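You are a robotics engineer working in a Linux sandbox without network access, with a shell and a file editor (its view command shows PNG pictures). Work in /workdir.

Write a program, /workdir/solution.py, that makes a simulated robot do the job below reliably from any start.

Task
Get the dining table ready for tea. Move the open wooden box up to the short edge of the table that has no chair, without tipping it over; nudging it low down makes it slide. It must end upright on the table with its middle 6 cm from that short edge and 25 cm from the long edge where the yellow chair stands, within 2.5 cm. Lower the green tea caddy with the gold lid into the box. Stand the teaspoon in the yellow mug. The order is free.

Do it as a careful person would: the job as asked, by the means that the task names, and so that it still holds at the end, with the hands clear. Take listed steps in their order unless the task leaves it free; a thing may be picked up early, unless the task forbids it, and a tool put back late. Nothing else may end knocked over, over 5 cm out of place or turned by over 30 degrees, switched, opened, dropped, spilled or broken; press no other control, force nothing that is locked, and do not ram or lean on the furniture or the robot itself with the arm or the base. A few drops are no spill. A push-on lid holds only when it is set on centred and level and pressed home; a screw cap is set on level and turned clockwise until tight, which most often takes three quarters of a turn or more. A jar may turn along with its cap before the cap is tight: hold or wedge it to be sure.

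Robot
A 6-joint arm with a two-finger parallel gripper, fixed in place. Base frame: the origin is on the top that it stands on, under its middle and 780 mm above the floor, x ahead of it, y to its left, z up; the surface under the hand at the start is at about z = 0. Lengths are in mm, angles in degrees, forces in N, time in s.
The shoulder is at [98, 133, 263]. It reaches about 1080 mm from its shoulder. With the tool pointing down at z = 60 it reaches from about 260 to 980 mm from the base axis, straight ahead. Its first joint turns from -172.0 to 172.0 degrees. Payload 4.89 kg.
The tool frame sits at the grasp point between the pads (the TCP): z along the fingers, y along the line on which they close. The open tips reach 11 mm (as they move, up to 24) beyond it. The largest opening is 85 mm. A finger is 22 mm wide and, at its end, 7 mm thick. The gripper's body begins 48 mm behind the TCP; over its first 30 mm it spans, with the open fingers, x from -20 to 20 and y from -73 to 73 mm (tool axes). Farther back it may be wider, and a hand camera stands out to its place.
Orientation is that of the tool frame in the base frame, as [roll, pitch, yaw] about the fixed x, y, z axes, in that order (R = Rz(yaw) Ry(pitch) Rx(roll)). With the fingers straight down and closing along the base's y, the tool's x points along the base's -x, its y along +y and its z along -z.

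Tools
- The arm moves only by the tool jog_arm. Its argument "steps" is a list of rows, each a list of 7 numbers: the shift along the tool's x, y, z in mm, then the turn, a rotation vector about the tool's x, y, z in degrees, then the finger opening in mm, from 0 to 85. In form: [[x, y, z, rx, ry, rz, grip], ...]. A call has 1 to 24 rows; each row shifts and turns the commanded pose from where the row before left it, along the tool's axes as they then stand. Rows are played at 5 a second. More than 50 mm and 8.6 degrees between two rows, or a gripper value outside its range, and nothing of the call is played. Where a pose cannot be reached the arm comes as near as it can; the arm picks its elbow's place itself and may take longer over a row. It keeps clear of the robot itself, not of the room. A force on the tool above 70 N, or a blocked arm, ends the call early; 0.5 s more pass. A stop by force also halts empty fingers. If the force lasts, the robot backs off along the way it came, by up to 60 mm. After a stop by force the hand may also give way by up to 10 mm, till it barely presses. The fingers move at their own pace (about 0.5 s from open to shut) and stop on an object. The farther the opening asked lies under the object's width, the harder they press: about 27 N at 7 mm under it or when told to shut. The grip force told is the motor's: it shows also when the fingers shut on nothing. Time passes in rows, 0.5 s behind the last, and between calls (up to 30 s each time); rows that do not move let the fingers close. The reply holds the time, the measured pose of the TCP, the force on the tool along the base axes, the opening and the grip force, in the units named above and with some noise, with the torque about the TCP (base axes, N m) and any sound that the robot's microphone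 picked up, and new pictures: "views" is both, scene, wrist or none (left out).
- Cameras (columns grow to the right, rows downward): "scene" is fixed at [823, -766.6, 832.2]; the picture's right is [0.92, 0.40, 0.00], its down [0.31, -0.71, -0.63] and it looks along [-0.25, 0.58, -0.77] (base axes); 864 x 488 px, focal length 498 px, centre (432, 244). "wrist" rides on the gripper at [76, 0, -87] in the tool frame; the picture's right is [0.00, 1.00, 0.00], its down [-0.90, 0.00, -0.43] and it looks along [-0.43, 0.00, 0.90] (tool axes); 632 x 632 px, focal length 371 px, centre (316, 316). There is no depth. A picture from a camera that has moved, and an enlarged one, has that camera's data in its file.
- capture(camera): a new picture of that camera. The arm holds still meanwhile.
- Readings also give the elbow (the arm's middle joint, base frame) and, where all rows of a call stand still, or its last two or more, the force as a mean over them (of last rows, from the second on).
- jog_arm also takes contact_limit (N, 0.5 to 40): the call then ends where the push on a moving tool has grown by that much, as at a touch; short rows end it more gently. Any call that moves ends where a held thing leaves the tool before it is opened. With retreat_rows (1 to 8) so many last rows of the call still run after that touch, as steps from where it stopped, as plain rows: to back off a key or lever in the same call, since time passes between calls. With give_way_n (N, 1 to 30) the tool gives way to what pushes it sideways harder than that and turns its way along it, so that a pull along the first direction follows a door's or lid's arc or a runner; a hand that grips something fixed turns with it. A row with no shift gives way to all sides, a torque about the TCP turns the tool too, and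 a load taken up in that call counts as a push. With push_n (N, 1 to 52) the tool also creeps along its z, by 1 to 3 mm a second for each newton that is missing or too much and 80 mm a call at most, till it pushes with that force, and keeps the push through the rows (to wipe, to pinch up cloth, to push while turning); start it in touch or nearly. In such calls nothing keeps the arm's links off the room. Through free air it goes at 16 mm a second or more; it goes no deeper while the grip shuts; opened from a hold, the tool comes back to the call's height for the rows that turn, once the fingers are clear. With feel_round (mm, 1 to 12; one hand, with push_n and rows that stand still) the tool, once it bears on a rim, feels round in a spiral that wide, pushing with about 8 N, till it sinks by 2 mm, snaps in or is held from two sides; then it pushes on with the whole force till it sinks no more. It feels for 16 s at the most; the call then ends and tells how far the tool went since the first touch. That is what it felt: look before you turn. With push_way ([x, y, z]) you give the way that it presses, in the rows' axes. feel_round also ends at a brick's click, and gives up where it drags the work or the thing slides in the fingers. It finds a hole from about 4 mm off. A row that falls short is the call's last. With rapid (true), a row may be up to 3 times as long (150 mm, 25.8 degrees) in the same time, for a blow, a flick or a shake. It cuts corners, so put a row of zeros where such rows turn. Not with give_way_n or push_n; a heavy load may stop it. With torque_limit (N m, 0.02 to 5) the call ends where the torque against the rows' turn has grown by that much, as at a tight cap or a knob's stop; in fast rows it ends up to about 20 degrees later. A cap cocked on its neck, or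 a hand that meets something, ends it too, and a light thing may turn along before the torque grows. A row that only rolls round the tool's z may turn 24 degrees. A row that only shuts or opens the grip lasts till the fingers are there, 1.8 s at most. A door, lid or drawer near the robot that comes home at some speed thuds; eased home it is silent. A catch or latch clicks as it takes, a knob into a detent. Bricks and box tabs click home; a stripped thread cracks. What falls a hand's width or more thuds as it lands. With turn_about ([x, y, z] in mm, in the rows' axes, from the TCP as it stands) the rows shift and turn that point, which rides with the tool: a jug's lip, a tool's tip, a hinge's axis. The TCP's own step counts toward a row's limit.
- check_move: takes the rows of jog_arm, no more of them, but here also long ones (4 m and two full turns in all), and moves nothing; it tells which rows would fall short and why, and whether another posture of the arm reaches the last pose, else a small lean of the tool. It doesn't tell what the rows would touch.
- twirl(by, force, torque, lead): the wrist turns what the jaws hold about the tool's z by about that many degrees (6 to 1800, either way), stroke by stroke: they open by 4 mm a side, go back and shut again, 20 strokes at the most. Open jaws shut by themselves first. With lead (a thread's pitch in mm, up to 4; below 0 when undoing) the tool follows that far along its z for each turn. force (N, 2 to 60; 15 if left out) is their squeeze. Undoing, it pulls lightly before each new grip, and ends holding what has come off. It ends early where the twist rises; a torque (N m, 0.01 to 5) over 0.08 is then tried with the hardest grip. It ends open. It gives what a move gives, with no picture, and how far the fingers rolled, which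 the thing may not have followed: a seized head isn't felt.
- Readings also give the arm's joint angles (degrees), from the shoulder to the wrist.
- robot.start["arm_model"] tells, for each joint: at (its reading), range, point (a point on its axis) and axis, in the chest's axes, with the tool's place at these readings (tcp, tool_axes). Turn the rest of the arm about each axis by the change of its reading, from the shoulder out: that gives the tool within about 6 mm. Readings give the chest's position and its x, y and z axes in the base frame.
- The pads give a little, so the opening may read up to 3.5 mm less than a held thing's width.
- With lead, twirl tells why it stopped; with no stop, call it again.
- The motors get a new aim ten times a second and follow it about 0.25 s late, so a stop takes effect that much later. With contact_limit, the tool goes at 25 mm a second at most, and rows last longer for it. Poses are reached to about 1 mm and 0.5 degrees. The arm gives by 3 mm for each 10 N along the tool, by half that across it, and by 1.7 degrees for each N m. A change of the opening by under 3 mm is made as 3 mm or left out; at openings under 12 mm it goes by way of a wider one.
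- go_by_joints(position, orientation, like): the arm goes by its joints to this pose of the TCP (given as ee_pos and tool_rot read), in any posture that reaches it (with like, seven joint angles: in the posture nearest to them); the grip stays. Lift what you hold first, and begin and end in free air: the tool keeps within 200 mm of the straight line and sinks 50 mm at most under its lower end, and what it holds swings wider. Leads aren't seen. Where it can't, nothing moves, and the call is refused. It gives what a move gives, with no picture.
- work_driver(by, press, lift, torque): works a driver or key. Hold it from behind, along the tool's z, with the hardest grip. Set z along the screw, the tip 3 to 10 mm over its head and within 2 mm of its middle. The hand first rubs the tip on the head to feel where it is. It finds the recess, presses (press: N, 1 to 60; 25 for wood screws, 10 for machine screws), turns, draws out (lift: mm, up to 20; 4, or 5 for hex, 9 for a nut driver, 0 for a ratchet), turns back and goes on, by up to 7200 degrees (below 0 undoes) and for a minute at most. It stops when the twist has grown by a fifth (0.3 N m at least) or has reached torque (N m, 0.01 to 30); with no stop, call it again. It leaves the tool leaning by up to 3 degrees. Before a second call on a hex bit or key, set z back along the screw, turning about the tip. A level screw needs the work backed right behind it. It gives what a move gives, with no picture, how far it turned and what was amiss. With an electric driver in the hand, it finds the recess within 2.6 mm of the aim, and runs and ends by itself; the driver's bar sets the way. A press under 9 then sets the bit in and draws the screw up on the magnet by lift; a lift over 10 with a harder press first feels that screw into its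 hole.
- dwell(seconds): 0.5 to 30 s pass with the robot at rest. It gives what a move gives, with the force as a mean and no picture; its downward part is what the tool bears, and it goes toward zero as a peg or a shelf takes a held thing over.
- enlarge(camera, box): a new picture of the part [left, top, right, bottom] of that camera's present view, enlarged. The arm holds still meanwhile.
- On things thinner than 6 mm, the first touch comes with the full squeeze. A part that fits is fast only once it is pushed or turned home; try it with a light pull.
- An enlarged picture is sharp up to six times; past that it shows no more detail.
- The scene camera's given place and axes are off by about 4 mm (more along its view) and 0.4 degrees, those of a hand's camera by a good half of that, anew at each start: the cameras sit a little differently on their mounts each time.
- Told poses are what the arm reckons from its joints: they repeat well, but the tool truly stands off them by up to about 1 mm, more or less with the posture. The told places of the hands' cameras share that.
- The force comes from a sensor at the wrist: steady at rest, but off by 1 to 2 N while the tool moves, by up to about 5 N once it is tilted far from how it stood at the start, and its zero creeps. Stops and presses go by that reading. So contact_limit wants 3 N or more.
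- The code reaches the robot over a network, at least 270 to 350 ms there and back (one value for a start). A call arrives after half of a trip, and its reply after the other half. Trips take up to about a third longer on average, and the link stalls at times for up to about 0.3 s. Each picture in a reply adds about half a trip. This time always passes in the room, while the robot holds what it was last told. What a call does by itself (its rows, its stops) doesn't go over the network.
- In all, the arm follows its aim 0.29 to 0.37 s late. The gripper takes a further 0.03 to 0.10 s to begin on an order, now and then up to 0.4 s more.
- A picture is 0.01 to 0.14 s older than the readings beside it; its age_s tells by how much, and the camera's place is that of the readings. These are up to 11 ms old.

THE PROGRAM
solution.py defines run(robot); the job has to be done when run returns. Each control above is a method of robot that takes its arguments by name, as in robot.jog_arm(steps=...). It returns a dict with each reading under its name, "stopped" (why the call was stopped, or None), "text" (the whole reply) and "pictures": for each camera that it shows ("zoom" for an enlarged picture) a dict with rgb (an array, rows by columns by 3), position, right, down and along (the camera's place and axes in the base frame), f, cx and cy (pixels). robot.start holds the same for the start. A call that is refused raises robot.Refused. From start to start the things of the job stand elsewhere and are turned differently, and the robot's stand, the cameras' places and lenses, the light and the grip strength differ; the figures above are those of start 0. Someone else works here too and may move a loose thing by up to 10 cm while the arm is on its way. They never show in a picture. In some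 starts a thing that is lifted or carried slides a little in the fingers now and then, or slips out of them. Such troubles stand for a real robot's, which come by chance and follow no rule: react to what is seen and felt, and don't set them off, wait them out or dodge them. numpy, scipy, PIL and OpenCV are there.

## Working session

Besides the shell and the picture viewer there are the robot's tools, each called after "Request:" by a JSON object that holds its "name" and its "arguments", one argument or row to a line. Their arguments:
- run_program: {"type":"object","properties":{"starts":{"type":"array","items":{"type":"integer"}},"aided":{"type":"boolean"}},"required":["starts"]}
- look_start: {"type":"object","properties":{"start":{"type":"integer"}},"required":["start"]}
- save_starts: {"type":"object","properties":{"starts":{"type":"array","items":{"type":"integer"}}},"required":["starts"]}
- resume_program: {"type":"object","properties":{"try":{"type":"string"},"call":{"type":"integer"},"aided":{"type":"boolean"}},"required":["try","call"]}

Start 0 reads:
clock: 0.0
ee_pos: [551.1, -0.2, 344.8]
tool_rot: [180.0, 0.1, -180.0]
contact_force: [0.0, 0.0, 0.0]
wrist_torque: [0.0, 0.0, 0.0]
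grip_width: 85.3
finger_force: 0.0
joint angles: [-15.9, -0.9, 0.0, 105.8, 105.0, 90.0, -15.9]
elbow: [56.0, 7.9, 688.1]
chest position: [0.0, -0.1, 263.1]
chest axes: [[1.0, 0.0, 0.0], [0.0, 1.0, 0.0], [0.0, 0.0, 1.0]]
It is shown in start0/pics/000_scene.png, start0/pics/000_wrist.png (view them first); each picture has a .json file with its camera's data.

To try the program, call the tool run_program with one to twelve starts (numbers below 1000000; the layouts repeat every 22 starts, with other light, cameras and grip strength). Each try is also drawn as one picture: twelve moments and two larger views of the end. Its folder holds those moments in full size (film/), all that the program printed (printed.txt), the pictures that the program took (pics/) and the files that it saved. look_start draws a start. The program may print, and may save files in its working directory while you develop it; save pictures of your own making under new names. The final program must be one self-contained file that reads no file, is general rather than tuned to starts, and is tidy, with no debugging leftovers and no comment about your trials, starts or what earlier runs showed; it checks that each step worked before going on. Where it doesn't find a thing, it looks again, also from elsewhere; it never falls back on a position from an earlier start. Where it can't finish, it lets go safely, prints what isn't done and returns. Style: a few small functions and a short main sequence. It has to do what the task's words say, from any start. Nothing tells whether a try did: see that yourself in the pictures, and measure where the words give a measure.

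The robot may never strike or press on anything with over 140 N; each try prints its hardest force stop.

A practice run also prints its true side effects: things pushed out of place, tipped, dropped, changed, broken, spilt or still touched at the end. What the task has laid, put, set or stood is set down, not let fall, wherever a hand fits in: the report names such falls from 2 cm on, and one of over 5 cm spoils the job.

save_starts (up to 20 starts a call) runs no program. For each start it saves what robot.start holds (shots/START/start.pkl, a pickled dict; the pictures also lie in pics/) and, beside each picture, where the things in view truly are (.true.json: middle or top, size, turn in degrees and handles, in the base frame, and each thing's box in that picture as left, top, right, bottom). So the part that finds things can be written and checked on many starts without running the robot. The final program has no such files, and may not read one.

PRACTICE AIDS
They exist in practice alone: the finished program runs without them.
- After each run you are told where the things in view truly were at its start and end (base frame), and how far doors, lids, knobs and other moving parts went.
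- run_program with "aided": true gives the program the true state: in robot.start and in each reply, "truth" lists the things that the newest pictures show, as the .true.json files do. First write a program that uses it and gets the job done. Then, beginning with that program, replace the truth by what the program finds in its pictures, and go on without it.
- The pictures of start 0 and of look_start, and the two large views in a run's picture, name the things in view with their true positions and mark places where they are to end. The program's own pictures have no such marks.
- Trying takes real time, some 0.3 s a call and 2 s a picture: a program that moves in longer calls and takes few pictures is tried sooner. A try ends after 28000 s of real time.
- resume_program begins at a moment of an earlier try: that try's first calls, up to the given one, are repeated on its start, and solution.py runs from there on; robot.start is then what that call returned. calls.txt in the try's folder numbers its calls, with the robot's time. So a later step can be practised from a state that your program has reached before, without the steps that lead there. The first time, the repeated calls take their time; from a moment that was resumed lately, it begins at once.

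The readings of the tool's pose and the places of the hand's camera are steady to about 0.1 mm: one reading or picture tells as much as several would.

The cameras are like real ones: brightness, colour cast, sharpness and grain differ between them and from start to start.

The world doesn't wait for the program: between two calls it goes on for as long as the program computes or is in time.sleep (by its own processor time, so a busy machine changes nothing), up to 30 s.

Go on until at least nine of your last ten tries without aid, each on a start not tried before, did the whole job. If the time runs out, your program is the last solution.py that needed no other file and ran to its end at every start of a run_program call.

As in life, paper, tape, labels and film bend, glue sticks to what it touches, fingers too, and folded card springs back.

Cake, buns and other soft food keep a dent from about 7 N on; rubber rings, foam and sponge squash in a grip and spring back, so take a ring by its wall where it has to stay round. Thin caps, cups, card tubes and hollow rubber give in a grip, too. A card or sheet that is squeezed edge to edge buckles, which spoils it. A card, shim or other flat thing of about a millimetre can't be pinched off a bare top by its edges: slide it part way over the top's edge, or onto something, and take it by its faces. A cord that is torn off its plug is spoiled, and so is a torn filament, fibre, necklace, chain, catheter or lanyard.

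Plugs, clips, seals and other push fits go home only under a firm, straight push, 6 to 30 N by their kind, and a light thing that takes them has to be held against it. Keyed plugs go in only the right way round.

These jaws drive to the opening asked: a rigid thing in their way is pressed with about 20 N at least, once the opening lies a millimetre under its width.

```bash
cd /workdir; ls -laR . | head -50; cat start0/pics/*.json
```

```text
.:
total 16
drwxr-xr-x  4 agent agent 4096 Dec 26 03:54 .
drwxr-xr-x 22 root  root  4096 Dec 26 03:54 ..
drwxr-xr-x  2 agent agent 4096 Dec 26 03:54 pics
drwxr-xr-x  3 agent agent 4096 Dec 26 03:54 start0

./pics:
total 8
drwxr-xr-x 2 agent agent 4096 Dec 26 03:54 .
drwxr-xr-x 4 agent agent 4096 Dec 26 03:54 ..

./start0:
total 12
drwxr-xr-x 3 agent agent 4096 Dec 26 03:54 .
drwxr-xr-x 4 agent agent 4096 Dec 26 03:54 ..
drwxr-xr-x 2 agent agent 4096 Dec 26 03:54 pics

./start0/pics:
total 1232
drwxr-xr-x 2 agent agent   4096 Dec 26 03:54 .
drwxr-xr-x 3 agent agent   4096 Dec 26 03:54 ..
-rw-r--r-- 1 agent agent    195 Jan  1  1970 000_scene.json
-rw-r--r-- 1 agent agent 727573 Jan  1  1970 000_scene.png
-rw-r--r-- 1 agent agent    189 Jan  1  1970 000_wrist.json
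-rw-r--r-- 1 agent agent 514331 Jan  1  1970 000_wrist.png
{"position": [823.0, -766.6, 832.2], "right": [0.9175, 0.3977, 0.0], "down": [0.3076, -0.7096, -0.6339], "along": [-0.2521, 0.5816, -0.7734], "f": 498.5, "cx": 432.0, "cy": 244.0, "age_s": 0.028}{"position": [474.9, 0.6, 431.6], "right": [0.0013, 1.0, -0.0], "down": [0.9021, -0.0011, 0.4315], "along": [0.4315, -0.0005, -0.9021], "f": 371.3, "cx": 316.0, "cy": 316.0, "age_s": 0.049}
```

View /workdir/start0/pics/000_scene.png

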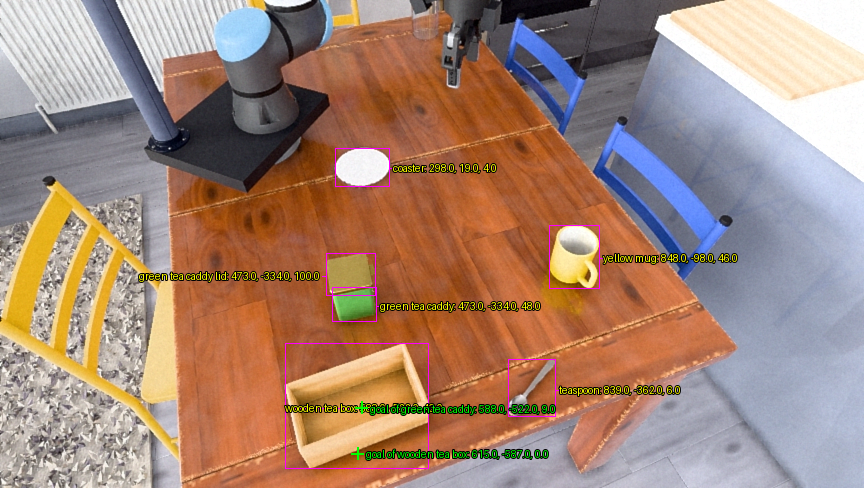

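View /workdir/start0/pics/000_wrist.png

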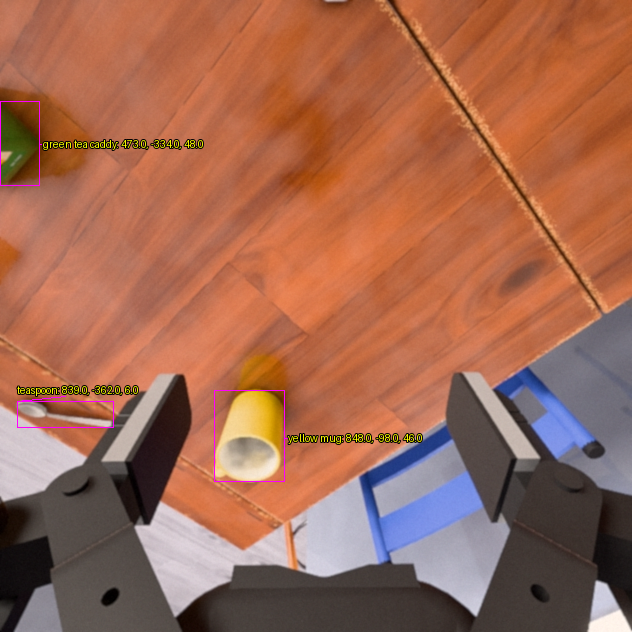

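Request:
{"name": "save_starts", "arguments": {
  "starts": [0,1,2,3,4,5,6,7,8,9,10,11,12,13,14,15,16,17,18,19]
}}

```text
shots/0: start.pkl, pics/000_scene.true.json, pics/000_wrist.true.json
shots/1: start.pkl, pics/000_scene.true.json, pics/000_wrist.true.json
shots/2: start.pkl, pics/000_scene.true.json, pics/000_wrist.true.json
shots/3: start.pkl, pics/000_scene.true.json, pics/000_wrist.true.json
shots/4: start.pkl, pics/000_scene.true.json, pics/000_wrist.true.json
shots/5: start.pkl, pics/000_scene.true.json, pics/000_wrist.true.json
shots/6: start.pkl, pics/000_scene.true.json, pics/000_wrist.true.json
shots/7: start.pkl, pics/000_scene.true.json, pics/000_wrist.true.json
shots/8: start.pkl, pics/000_scene.true.json, pics/000_wrist.true.json
shots/9: start.pkl, pics/000_scene.true.json, pics/000_wrist.true.json
shots/10: start.pkl, pics/000_scene.true.json, pics/000_wrist.true.json
shots/11: start.pkl, pics/000_scene.true.json, pics/000_wrist.true.json
shots/12: start.pkl, pics/000_scene.true.json, pics/000_wrist.true.json
shots/13: start.pkl, pics/000_scene.true.json, pics/000_wrist.true.json
shots/14: start.pkl, pics/000_scene.true.json, pics/000_wrist.true.json
shots/15: start.pkl, pics/000_scene.true.json, pics/000_wrist.true.json
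shots/16: start.pkl, pics/000_scene.true.json, pics/000_wrist.true.json
shots/17: start.pkl, pics/000_scene.true.json, pics/000_wrist.true.json
shots/18: start.pkl, pics/000_scene.true.json, pics/000_wrist.true.json
shots/19: start.pkl, pics/000_scene.true.json, pics/000_wrist.true.json
```

```bash
cd /workdir; ls -R shots | head -30; cat shots/0/pics/*.true.json; nproc; free -g; python3 -c "import cv2,numpy,scipy,sys;print(cv2.__version__,numpy.__version__,scipy.__version__,sys.version)"; pip list 2>/dev/null
```

```text
shots:
0
1
10
11
12
13
14
15
16
17
18
19
2
3
4
5
6
7
8
9

shots/0:
pics
start.pkl

shots/0/pics:
000_scene.json
000_scene.png
000_scene.true.json
{"time_s": 0.0, "things": [{"name": "wooden tea box", "centre": [588.0, -522.0, 43.0], "size": [110.0, 200.0, 85.0], "yaw": -45.0, "tilt": 0, "foot_top_z": [0.0, 85.0], "box": [285, 343, 428, 468]}, {"name": "dining table", "top": [329.0, 39.0, 0.0], "size": [1320.0, 900.0], "yaw": -47.0}, {"name": "green tea caddy", "centre": [473.0, -334.0, 48.0], "size": [72.0, 72.0, 95.0], "yaw": 128.0, "tilt": 0, "foot_top_z": [0.0, 95.0], "box": [332, 287, 376, 321]}, {"name": "teaspoon", "centre": [839.0, -362.0, 6.0], "size": [27.0, 134.0, 12.0], "yaw": 162.0, "tilt": 0, "foot_top_z": [0.0, 12.0], "box": [508, 359, 555, 416]}, {"name": "yellow mug", "centre": [848.0, -98.0, 46.0], "size": [117.0, 78.0, 92.0], "yaw": -45.0, "tilt": 0, "foot_top_z": [0.0, 92.0], "handles": [[884.0, -134.0, 52.0]], "box": [549, 225, 599, 288]}, {"name": "green tea caddy lid", "centre": [473.0, -334.0, 100.0], "moves": "turns", "axis": [0.61, -0.79, 0.0], "pivot": [443.0, -358.0, 96.0], "now": -0.0, "shut_open": [0.0, 110.0], "box": [326, 253, 375, 295]}, {"name": "coaster", "centre": [298.0, 19.0, 4.0], "size": [132.0, 132.0, 7.0], "yaw":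 -45.0, "tilt": 0, "foot_top_z": [0.0, 7.0], "box": [335, 148, 389, 186]}]}{"time_s": 0.0, "things": [{"name": "wooden tea box", "centre": [588.0, -522.0, 43.0], "size": [110.0, 200.0, 85.0], "yaw": -45.0, "tilt": 0, "foot_top_z": [0.0, 85.0]}, {"name": "dining table", "top": [329.0, 39.0, 0.0], "size": [1320.0, 900.0], "yaw": -47.0}, {"name": "green tea caddy", "centre": [473.0, -334.0, 48.0], "size": [72.0, 72.0, 95.0], "yaw": 128.0, "tilt": 0, "foot_top_z": [0.0, 95.0], "box": [0, 101, 39, 185]}, {"name": "teaspoon", "centre": [839.0, -362.0, 6.0], "size": [27.0, 134.0, 12.0], "yaw": 162.0, "tilt": 0, "foot_top_z": [0.0, 12.0], "box": [17, 401, 113, 427]}, {"name": "yellow mug", "centre": [848.0, -98.0, 46.0], "size": [117.0, 78.0, 92.0], "yaw": -45.0, "tilt": 0, "foot_top_z": [0.0, 92.0], "handles": [[884.0, -134.0, 52.0]], "box": [214, 390, 284, 481]}, {"name": "green tea caddy lid", "centre": [473.0, -334.0, 100.0], "moves": "turns", "axis": [0.61, -0.79, 0.0], "pivot": [443.0, -358.0, 96.0], "now": -0.0, "shut_open": [0.0, 110.0]}, {"name": "coaster", "centre": [298.0, 19.0, 4.0], "size": [132.0, 132.0, 7.0], "yaw": -45.0, "tilt": 0, "foot_top_z": [0.0, 7.0]}]}2
               total        used        free      shared  buff/cache   available
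Mem:               3           0           3           0           0           3
Swap:              0           0           0
4.12.0 2.3.5 1.16.1 3.13.15 (main, Aug  5 2026, 12:25:43) [GCC 15.3.0]
```

Request:
{"name": "save_starts", "arguments": {
  "starts": [20,21,22,23,24,25,26,27,28,29,30,31,32,33,34,35,36,37,38,39]
}}

```text
shots/20: start.pkl, pics/000_scene.true.json, pics/000_wrist.true.json
shots/21: start.pkl, pics/000_scene.true.json, pics/000_wrist.true.json
shots/22: start.pkl, pics/000_scene.true.json, pics/000_wrist.true.json
shots/23: start.pkl, pics/000_scene.true.json, pics/000_wrist.true.json
shots/24: start.pkl, pics/000_scene.true.json, pics/000_wrist.true.json
shots/25: start.pkl, pics/000_scene.true.json, pics/000_wrist.true.json
shots/26: start.pkl, pics/000_scene.true.json, pics/000_wrist.true.json
shots/27: start.pkl, pics/000_scene.true.json, pics/000_wrist.true.json
shots/28: start.pkl, pics/000_scene.true.json, pics/000_wrist.true.json
shots/29: start.pkl, pics/000_scene.true.json, pics/000_wrist.true.json
shots/30: start.pkl, pics/000_scene.true.json, pics/000_wrist.true.json
shots/31: start.pkl, pics/000_scene.true.json, pics/000_wrist.true.json
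shots/32: start.pkl, pics/000_scene.true.json, pics/000_wrist.true.json
shots/33: start.pkl, pics/000_scene.true.json, pics/000_wrist.true.json
shots/34: start.pkl, pics/000_scene.true.json, pics/000_wrist.true.json
shots/35: start.pkl, pics/000_scene.true.json, pics/000_wrist.true.json
shots/36: start.pkl, pics/000_scene.true.json, pics/000_wrist.true.json
shots/37: start.pkl, pics/000_scene.true.json, pics/000_wrist.true.json
shots/38: start.pkl, pics/000_scene.true.json, pics/000_wrist.true.json
shots/39: start.pkl, pics/000_scene.true.json, pics/000_wrist.true.json
```

```bash
cd /workdir; cat > t1.py <<'E'
import pickle,json,numpy as np,cv2
d=pickle.load(open('shots/0/start.pkl','rb'))
for k,v in d.items():
    if k=='pictures':
        for c,p in v.items(): print(c,{a:(b.shape if hasattr(b,'shape') and a=='rgb' else b) for a,b in p.items()})
    else: print(k,repr(v))
for s in range(22):
    t=json.load(open(f'shots/{s}/pics/000_scene.true.json'))['things']
    print(s)
    for th in t:
        if 'lid' in th['name']: continue
        print('   ',th['name'],th.get('centre',th.get('top')),th.get('size'),th.get('yaw'),th.get('handles',''),th.get('box'))
for g in range(0,22,6):
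    ims=[cv2.imread(f'shots/{s}/pics/000_scene.png') for s in range(g,g+6)]
    for s,im in zip(range(g,g+6),ims): cv2.putText(im,str(s),(10,30),0,1,(0,0,255),2)
    cv2.imwrite(f'pics/m{g}.png',np.vstack([np.hstack(ims[i:i+2]) for i in range(0,6,2)]))
E
python3 t1.py
```

```text
stopped None
text 'clock: 0.0\nee_pos: [551.1, -0.2, 344.8]\ntool_rot: [180.0, 0.1, -180.0]\ncontact_force: [0.0, 0.0, 0.0]\nwrist_torque: [0.0, 0.0, 0.0]\ngrip_width: 85.3\nfinger_force: 0.0\njoint angles: [-15.9, -0.9, 0.0, 105.8, 105.0, 90.0, -15.9]\nelbow: [56.0, 7.9, 688.1]\nchest position: [0.0, -0.1, 263.1]\nchest axes: [[1.0, 0.0, 0.0], [0.0, 1.0, 0.0], [0.0, 0.0, 1.0]]'
clock 0.0
ee_pos [551.1, -0.2, 344.8]
tool_rot [180.0, 0.1, -180.0]
contact_force [0.0, 0.0, 0.0]
wrist_torque [0.0, 0.0, 0.0]
grip_width 85.3
finger_force 0.0
joint angles [-15.9, -0.9, 0.0, 105.8, 105.0, 90.0, -15.9]
elbow [56.0, 7.9, 688.1]
chest position [0.0, -0.1, 263.1]
chest axes [[1.0, 0.0, 0.0], [0.0, 1.0, 0.0], [0.0, 0.0, 1.0]]
scene {'position': array([ 823. , -766.6,  832.2]), 'right': array([0.9175, 0.3977, 0.    ]), 'down': array([ 0.3076, -0.7096, -0.6339]), 'along': array([-0.2521,  0.5816, -0.7734]), 'f': 498.5, 'cx': 432.0, 'cy': 244.0, 'age_s': 0.028, 'rgb': (488, 864, 3)}
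wrist {'position': array([474.9,   0.6, 431.6]), 'right': array([ 0.0013,  1.    , -0.    ]), 'down': array([ 0.9021, -0.0011,  0.4315]), 'along': array([ 4.315e-01, -5.000e-04, -9.021e-01]), 'f': 371.3, 'cx': 316.0, 'cy': 316.0, 'age_s': 0.049, 'rgb': (632, 632, 3)}
arm_model {'at': [-15.87, -0.87, 0.0, 105.84, 105.03, 89.99, -15.89], 'range': [[-170.0, 170.0], [-95.0, 112.0], [0.0, 0.0], [2.0, 164.0], [-66.0, 273.0], [-170.0, 170.0], [-175.0, 175.0]], 'point': [[60.0, 0.0, 0.0], [97.7, 132.7, 0.0], [97.7, 132.7, 0.0], [55.7, 8.5, 425.0], [420.0, -95.1, 323.8], [454.7, 27.1, 323.8], [551.0, -0.3, 223.9]], 'axis': [[0.0, 0.0, 1.0], [0.2735, 0.9619, 0.0], [0.0, 0.0, 0.0], [0.2735, 0.9619, 0.0], [-0.2735, -0.9619, 0.0], [-0.9619, 0.2735, -0.0011], [0.0011, -0.0002, -1.0]], 'slides': [False, False, False, False, False, False, False], 'tcp': [551.2, -0.3, 81.8], 'tool_axes': [[-1.0, -0.0003, -0.0011], [-0.0003, 1.0, -0.0002], [0.0011, -0.0002, -1.0]]}
0
    wooden tea box [588.0, -522.0, 43.0] [110.0, 200.0, 85.0] -45.0  [285, 343, 428, 468]
    dining table [329.0, 39.0, 0.0] [1320.0, 900.0] -47.0  None
    green tea caddy [473.0, -334.0, 48.0] [72.0, 72.0, 95.0] 128.0  [332, 287, 376, 321]
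    teaspoon [839.0, -362.0, 6.0] [27.0, 134.0, 12.0] 162.0  [508, 359, 555, 416]
    yellow mug [848.0, -98.0, 46.0] [117.0, 78.0, 92.0] -45.0 [[884.0, -134.0, 52.0]] [549, 225, 599, 288]
    coaster [298.0, 19.0, 4.0] [132.0, 132.0, 7.0] -45.0  [335, 148, 389, 186]
1
    wooden tea box [588.0, -498.0, 43.0] [110.0, 200.0, 85.0] -45.0  [305, 188, 408, 289]
    dining table [258.0, 39.0, 0.0] [1320.0, 900.0] -47.0  None
    green tea caddy [308.0, -474.0, 48.0] [72.0, 72.0, 95.0] 19.0  [468, 201, 515, 249]
    teaspoon [506.0, -344.0, 6.0] [27.0, 134.0, 12.0] 75.0  [382, 287, 450, 298]
    yellow mug [777.0, -98.0, 46.0] [117.0, 78.0, 92.0] -45.0 [[813.0, -134.0, 52.0]] [243, 393, 316, 473]
2
    wooden tea box [625.0, -469.0, 43.0] [110.0, 200.0, 85.0] -45.0  [493, 271, 587, 388]
    dining table [293.0, 74.0, 0.0] [1320.0, 900.0] -46.0  None
    green tea caddy [385.0, -479.0, 48.0] [72.0, 72.0, 95.0] -128.0  [445, 402, 502, 463]
    teaspoon [782.0, -314.0, 6.0] [27.0, 134.0, 12.0] -173.0  [476, 250, 532, 271]
    yellow mug [812.0, -62.0, 46.0] [117.0, 78.0, 92.0] -45.0 [[849.0, -99.0, 52.0]] [399, 176, 446, 223]
3
    wooden tea box [460.0, -544.0, 43.0] [110.0, 200.0, 85.0] -45.0  [228, 202, 327, 300]
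    dining table [293.0, 74.0, 0.0] [1320.0, 900.0] -47.0  None
    green tea caddy [301.0, -496.0, 48.0] [72.0, 72.0, 95.0] -10.0  [294, 183, 338, 229]
    teaspoon [589.0, -274.0, 6.0] [27.0, 134.0, 12.0] -66.0  [384, 290, 410, 338]
    yellow mug [812.0, -63.0, 46.0] [117.0, 78.0, 92.0] -45.0 [[849.0, -99.0, 52.0]] [484, 366, 549, 441]
4
    wooden tea box [619.0, -409.0, 43.0] [110.0, 200.0, 85.0] -45.0  [320, 187, 456, 312]
    green tea caddy [360.0, -572.0, 48.0] [72.0, 72.0, 95.0] -145.0  [502, 160, 559, 217]
    teaspoon [883.0, -324.0, 6.0] [27.0, 134.0, 12.0] -114.0  [184, 291, 262, 321]
    yellow mug [848.0, -98.0, 46.0] [117.0, 78.0, 92.0] -45.0 [[884.0, -134.0, 52.0]] [180, 369, 259, 464]
5
    wooden tea box [503.0, -295.0, 43.0] [110.0, 200.0, 85.0] -45.0  [377, 258, 493, 369]
    dining table [329.0, 110.0, 0.0] [1320.0, 900.0] -47.0  None
    green tea caddy [416.0, -566.0, 48.0] [72.0, 72.0, 95.0] 75.0  [333, 418, 390, 469]
    teaspoon [762.0, -290.0, 6.0] [27.0, 134.0, 12.0] 144.0  [541, 316, 586, 359]
    yellow mug [848.0, -27.0, 46.0] [117.0, 78.0, 92.0] -45.0 [[884.0, -64.0, 52.0]] [584, 196, 632, 250]
6
    wooden tea box [493.0, -579.0, 43.0] [110.0, 200.0, 85.0] -45.0  [457, 320, 538, 442]
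    dining table [364.0, 4.0, 0.0] [1320.0, 900.0] -46.0  None
    green tea caddy [311.0, -589.0, 48.0] [72.0, 72.0, 95.0] 150.0  [398, 439, 437, 451]
    teaspoon [729.0, -425.0, 6.0] [27.0, 134.0, 12.0] 94.0  [524, 271, 570, 298]
    yellow mug [883.0, -133.0, 46.0] [117.0, 78.0, 92.0] -45.0 [[919.0, -169.0, 52.0]] [513, 148, 558, 191]
    coaster [333.0, -16.0, 4.0] [132.0, 132.0, 7.0] -45.0  [309, 202, 359, 242]
7
    wooden tea box [644.0, -526.0, 43.0] [110.0, 200.0, 85.0] -45.0  [304, 167, 404, 271]
    dining table [329.0, 39.0, 0.0] [1320.0, 900.0] -46.0  None
    green tea caddy [343.0, -549.0, 48.0] [72.0, 72.0, 95.0] -86.0  [466, 161, 510, 208]
    teaspoon [733.0, -288.0, 6.0] [27.0, 134.0, 12.0] -17.0  [329, 300, 346, 359]
    yellow mug [848.0, -98.0, 46.0] [117.0, 78.0, 92.0] -45.0 [[884.0, -134.0, 52.0]] [252, 398, 325, 473]
8
    wooden tea box [651.0, -325.0, 43.0] [110.0, 200.0, 85.0] -45.0  [320, 219, 445, 343]
    dining table [293.0, 74.0, 0.0] [1320.0, 900.0] -47.0  None
    green tea caddy [382.0, -376.0, 48.0] [72.0, 72.0, 95.0] -102.0  [506, 220, 553, 274]
    teaspoon [962.0, -139.0, 6.0] [27.0, 134.0, 12.0] -41.0  [152, 371, 225, 434]
    yellow mug [812.0, -63.0, 46.0] [117.0, 78.0, 92.0] -45.0 [[849.0, -99.0, 52.0]] [258, 376, 330, 462]
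9
    wooden tea box [524.0, -430.0, 43.0] [110.0, 200.0, 85.0] -45.0  [397, 191, 484, 287]
    dining table [364.0, 74.0, 0.0] [1320.0, 900.0] -46.0  None
    green tea caddy [394.0, -541.0, 48.0] [72.0, 72.0, 95.0] -121.0  [461, 183, 495, 222]
    teaspoon [584.0, -164.0, 6.0] [27.0, 134.0, 12.0] 20.0  [436, 324, 490, 369]
    yellow mug [883.0, -62.0, 46.0] [117.0, 78.0, 92.0] -45.0 [[919.0, -99.0, 52.0]] [265, 394, 339, 476]
10
    wooden tea box [687.0, -481.0, 43.0] [110.0, 200.0, 85.0] -45.0  [538, 270, 611, 382]
    dining table [329.0, 39.0, 0.0] [1320.0, 900.0] -46.0  None
    green tea caddy [306.0, -540.0, 48.0] [72.0, 72.0, 95.0] 70.0  [408, 444, 449, 462]
    teaspoon [701.0, -275.0, 6.0] [27.0, 134.0, 12.0] 103.0  [503, 248, 543, 278]
    yellow mug [848.0, -98.0, 46.0] [117.0, 78.0, 92.0] -45.0 [[884.0, -134.0, 52.0]] [511, 161, 557, 206]
11
    wooden tea box [649.0, -273.0, 43.0] [110.0, 200.0, 85.0] -45.0  [461, 261, 555, 385]
    dining table [364.0, 74.0, 0.0] [1320.0, 900.0] -46.0  None
    green tea caddy [456.0, -292.0, 48.0] [72.0, 72.0, 95.0] 116.0  [382, 340, 441, 397]
    teaspoon [794.0, -385.0, 6.0] [27.0, 134.0, 12.0] -127.0  [570, 345, 650, 365]
    yellow mug [883.0, -62.0, 46.0] [117.0, 78.0, 92.0] -45.0 [[919.0, -99.0, 52.0]] [529, 194, 584, 247]
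    coaster [333.0, 55.0, 4.0] [132.0, 132.0, 7.0] -45.0  [271, 246, 334, 289]
12
    wooden tea box [697.0, -374.0, 43.0] [110.0, 200.0, 85.0] -45.0  [332, 347, 479, 454]
    dining table [329.0, 110.0, 0.0] [1320.0, 900.0] -46.0  None
    green tea caddy [393.0, -230.0, 48.0] [72.0, 72.0, 95.0] -32.0  [311, 241, 358, 285]
    teaspoon [927.0, -167.0, 6.0] [27.0, 134.0, 12.0] -102.0  [573, 375, 647, 437]
    yellow mug [848.0, -27.0, 46.0] [117.0, 78.0, 92.0] -45.0 [[884.0, -63.0, 52.0]] [579, 263, 637, 339]
13
    wooden tea box [534.0, -590.0, 43.0] [110.0, 200.0, 85.0] -45.0  [288, 150, 348, 235]
    dining table [364.0, 74.0, 0.0] [1320.0, 900.0] -46.0  None
    green tea caddy [432.0, -499.0, 48.0] [72.0, 72.0, 95.0] 124.0  [352, 165, 383, 198]
    teaspoon [645.0, -191.0, 6.0] [27.0, 134.0, 12.0] 177.0  [407, 280, 458, 311]
    yellow mug [883.0, -62.0, 46.0] [117.0, 78.0, 92.0] -45.0 [[919.0, -99.0, 52.0]] [404, 384, 464, 435]
14
    wooden tea box [536.0, -387.0, 43.0] [110.0, 200.0, 85.0] -45.0  [385, 241, 460, 342]
    dining table [364.0, 4.0, 0.0] [1320.0, 900.0] -46.0  None
    green tea caddy [490.0, -712.0, 48.0] [72.0, 72.0, 95.0] -88.0  [460, 412, 518, 464]
    teaspoon [638.0, -122.0, 6.0] [27.0, 134.0, 12.0] 59.0  [389, 213, 437, 221]
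    yellow mug [883.0, -133.0, 46.0] [117.0, 78.0, 92.0] -45.0 [[919.0, -169.0, 52.0]] [470, 160, 511, 201]
    coaster [333.0, -16.0, 4.0] [132.0, 132.0, 7.0] -45.0  [269, 213, 319, 248]
15
    wooden tea box [539.0, -153.0, 43.0] [110.0, 200.0, 85.0] -45.0  [437, 237, 505, 339]
    dining table [329.0, 110.0, 0.0] [1320.0, 900.0] -46.0  None
    green tea caddy [292.0, -472.0, 48.0] [72.0, 72.0, 95.0] -76.0  [415, 161, 451, 203]
    teaspoon [853.0, -306.0, 6.0] [27.0, 134.0, 12.0] -49.0  [273, 322, 300, 378]
    yellow mug [848.0, -27.0, 46.0] [117.0, 78.0, 92.0] -45.0 [[884.0, -63.0, 52.0]] [358, 385, 438, 467]
16
    wooden tea box [616.0, -400.0, 43.0] [110.0, 200.0, 85.0] -45.0  [344, 238, 449, 336]
    dining table [293.0, 4.0, 0.0] [1320.0, 900.0] -47.0  None
    green tea caddy [264.0, -613.0, 48.0] [72.0, 72.0, 95.0] -159.0  [530, 204, 574, 249]
    teaspoon [551.0, -212.0, 6.0] [27.0, 134.0, 12.0] 32.0  [407, 344, 445, 391]
    yellow mug [812.0, -133.0, 46.0] [117.0, 78.0, 92.0] -45.0 [[849.0, -170.0, 52.0]] [263, 356, 312, 420]
17
    wooden tea box [745.0, -408.0, 43.0] [110.0, 200.0, 85.0] -45.0  [575, 241, 644, 340]
    dining table [293.0, 74.0, 0.0] [1320.0, 900.0] -47.0  None
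    green tea caddy [293.0, -566.0, 48.0] [72.0, 72.0, 95.0] -118.0  [437, 426, 494, 484]
    teaspoon [512.0, -219.0, 6.0] [27.0, 134.0, 12.0] 149.0  [452, 272, 465, 309]
    yellow mug [812.0, -63.0, 46.0] [117.0, 78.0, 92.0] -45.0 [[849.0, -99.0, 52.0]] [500, 183, 546, 229]
18
    wooden tea box [554.0, -485.0, 43.0] [110.0, 200.0, 85.0] -45.0  [427, 217, 557, 311]
    green tea caddy [447.0, -270.0, 48.0] [72.0, 72.0, 95.0] 38.0  [492, 309, 558, 385]
    teaspoon [743.0, -285.0, 6.0] [27.0, 134.0, 12.0] -142.0  [332, 297, 359, 347]
    yellow mug [883.0, -63.0, 46.0] [117.0, 78.0, 92.0] -45.0 [[919.0, -99.0, 52.0]] [149, 327, 220, 415]
19
    wooden tea box [582.0, -532.0, 43.0] [110.0, 200.0, 85.0] -45.0  [330, 152, 417, 256]
    dining table [293.0, 4.0, 0.0] [1320.0, 900.0] -47.0  None
    green tea caddy [480.0, -453.0, 48.0] [72.0, 72.0, 95.0] 53.0  [413, 196, 453, 240]
    teaspoon [567.0, -343.0, 6.0] [27.0, 134.0, 12.0] 114.0  [392, 254, 440, 298]
    yellow mug [812.0, -133.0, 46.0] [117.0, 78.0, 92.0] -45.0 [[849.0, -170.0, 52.0]] [301, 369, 366, 434]
20
    wooden tea box [517.0, -257.0, 43.0] [110.0, 200.0, 85.0] -45.0  [421, 232, 477, 327]
    dining table [329.0, 39.0, 0.0] [1320.0, 900.0] -47.0  None
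    green tea caddy [395.0, -663.0, 48.0] [72.0, 72.0, 95.0] -132.0  [377, 154, 406, 185]
    teaspoon [827.0, -304.0, 6.0] [27.0, 134.0, 12.0] -6.0  [312, 324, 341, 373]
    yellow mug [848.0, -98.0, 46.0] [117.0, 78.0, 92.0] -45.0 [[884.0, -134.0, 52.0]] [336, 395, 400, 454]
21
    wooden tea box [857.0, -436.0, 43.0] [110.0, 200.0, 85.0] -45.0  [263, 258, 343, 362]
    dining table [400.0, 39.0, 0.0] [1320.0, 900.0] -47.0  None
    green tea caddy [361.0, -571.0, 48.0] [72.0, 72.0, 95.0] -121.0  [414, 166, 446, 206]
    teaspoon [761.0, -260.0, 6.0] [27.0, 134.0, 12.0] 101.0  [382, 316, 425, 365]
    yellow mug [918.0, -98.0, 46.0] [117.0, 78.0, 92.0] -45.0 [[955.0, -134.0, 52.0]] [366, 394, 442, 471]
```

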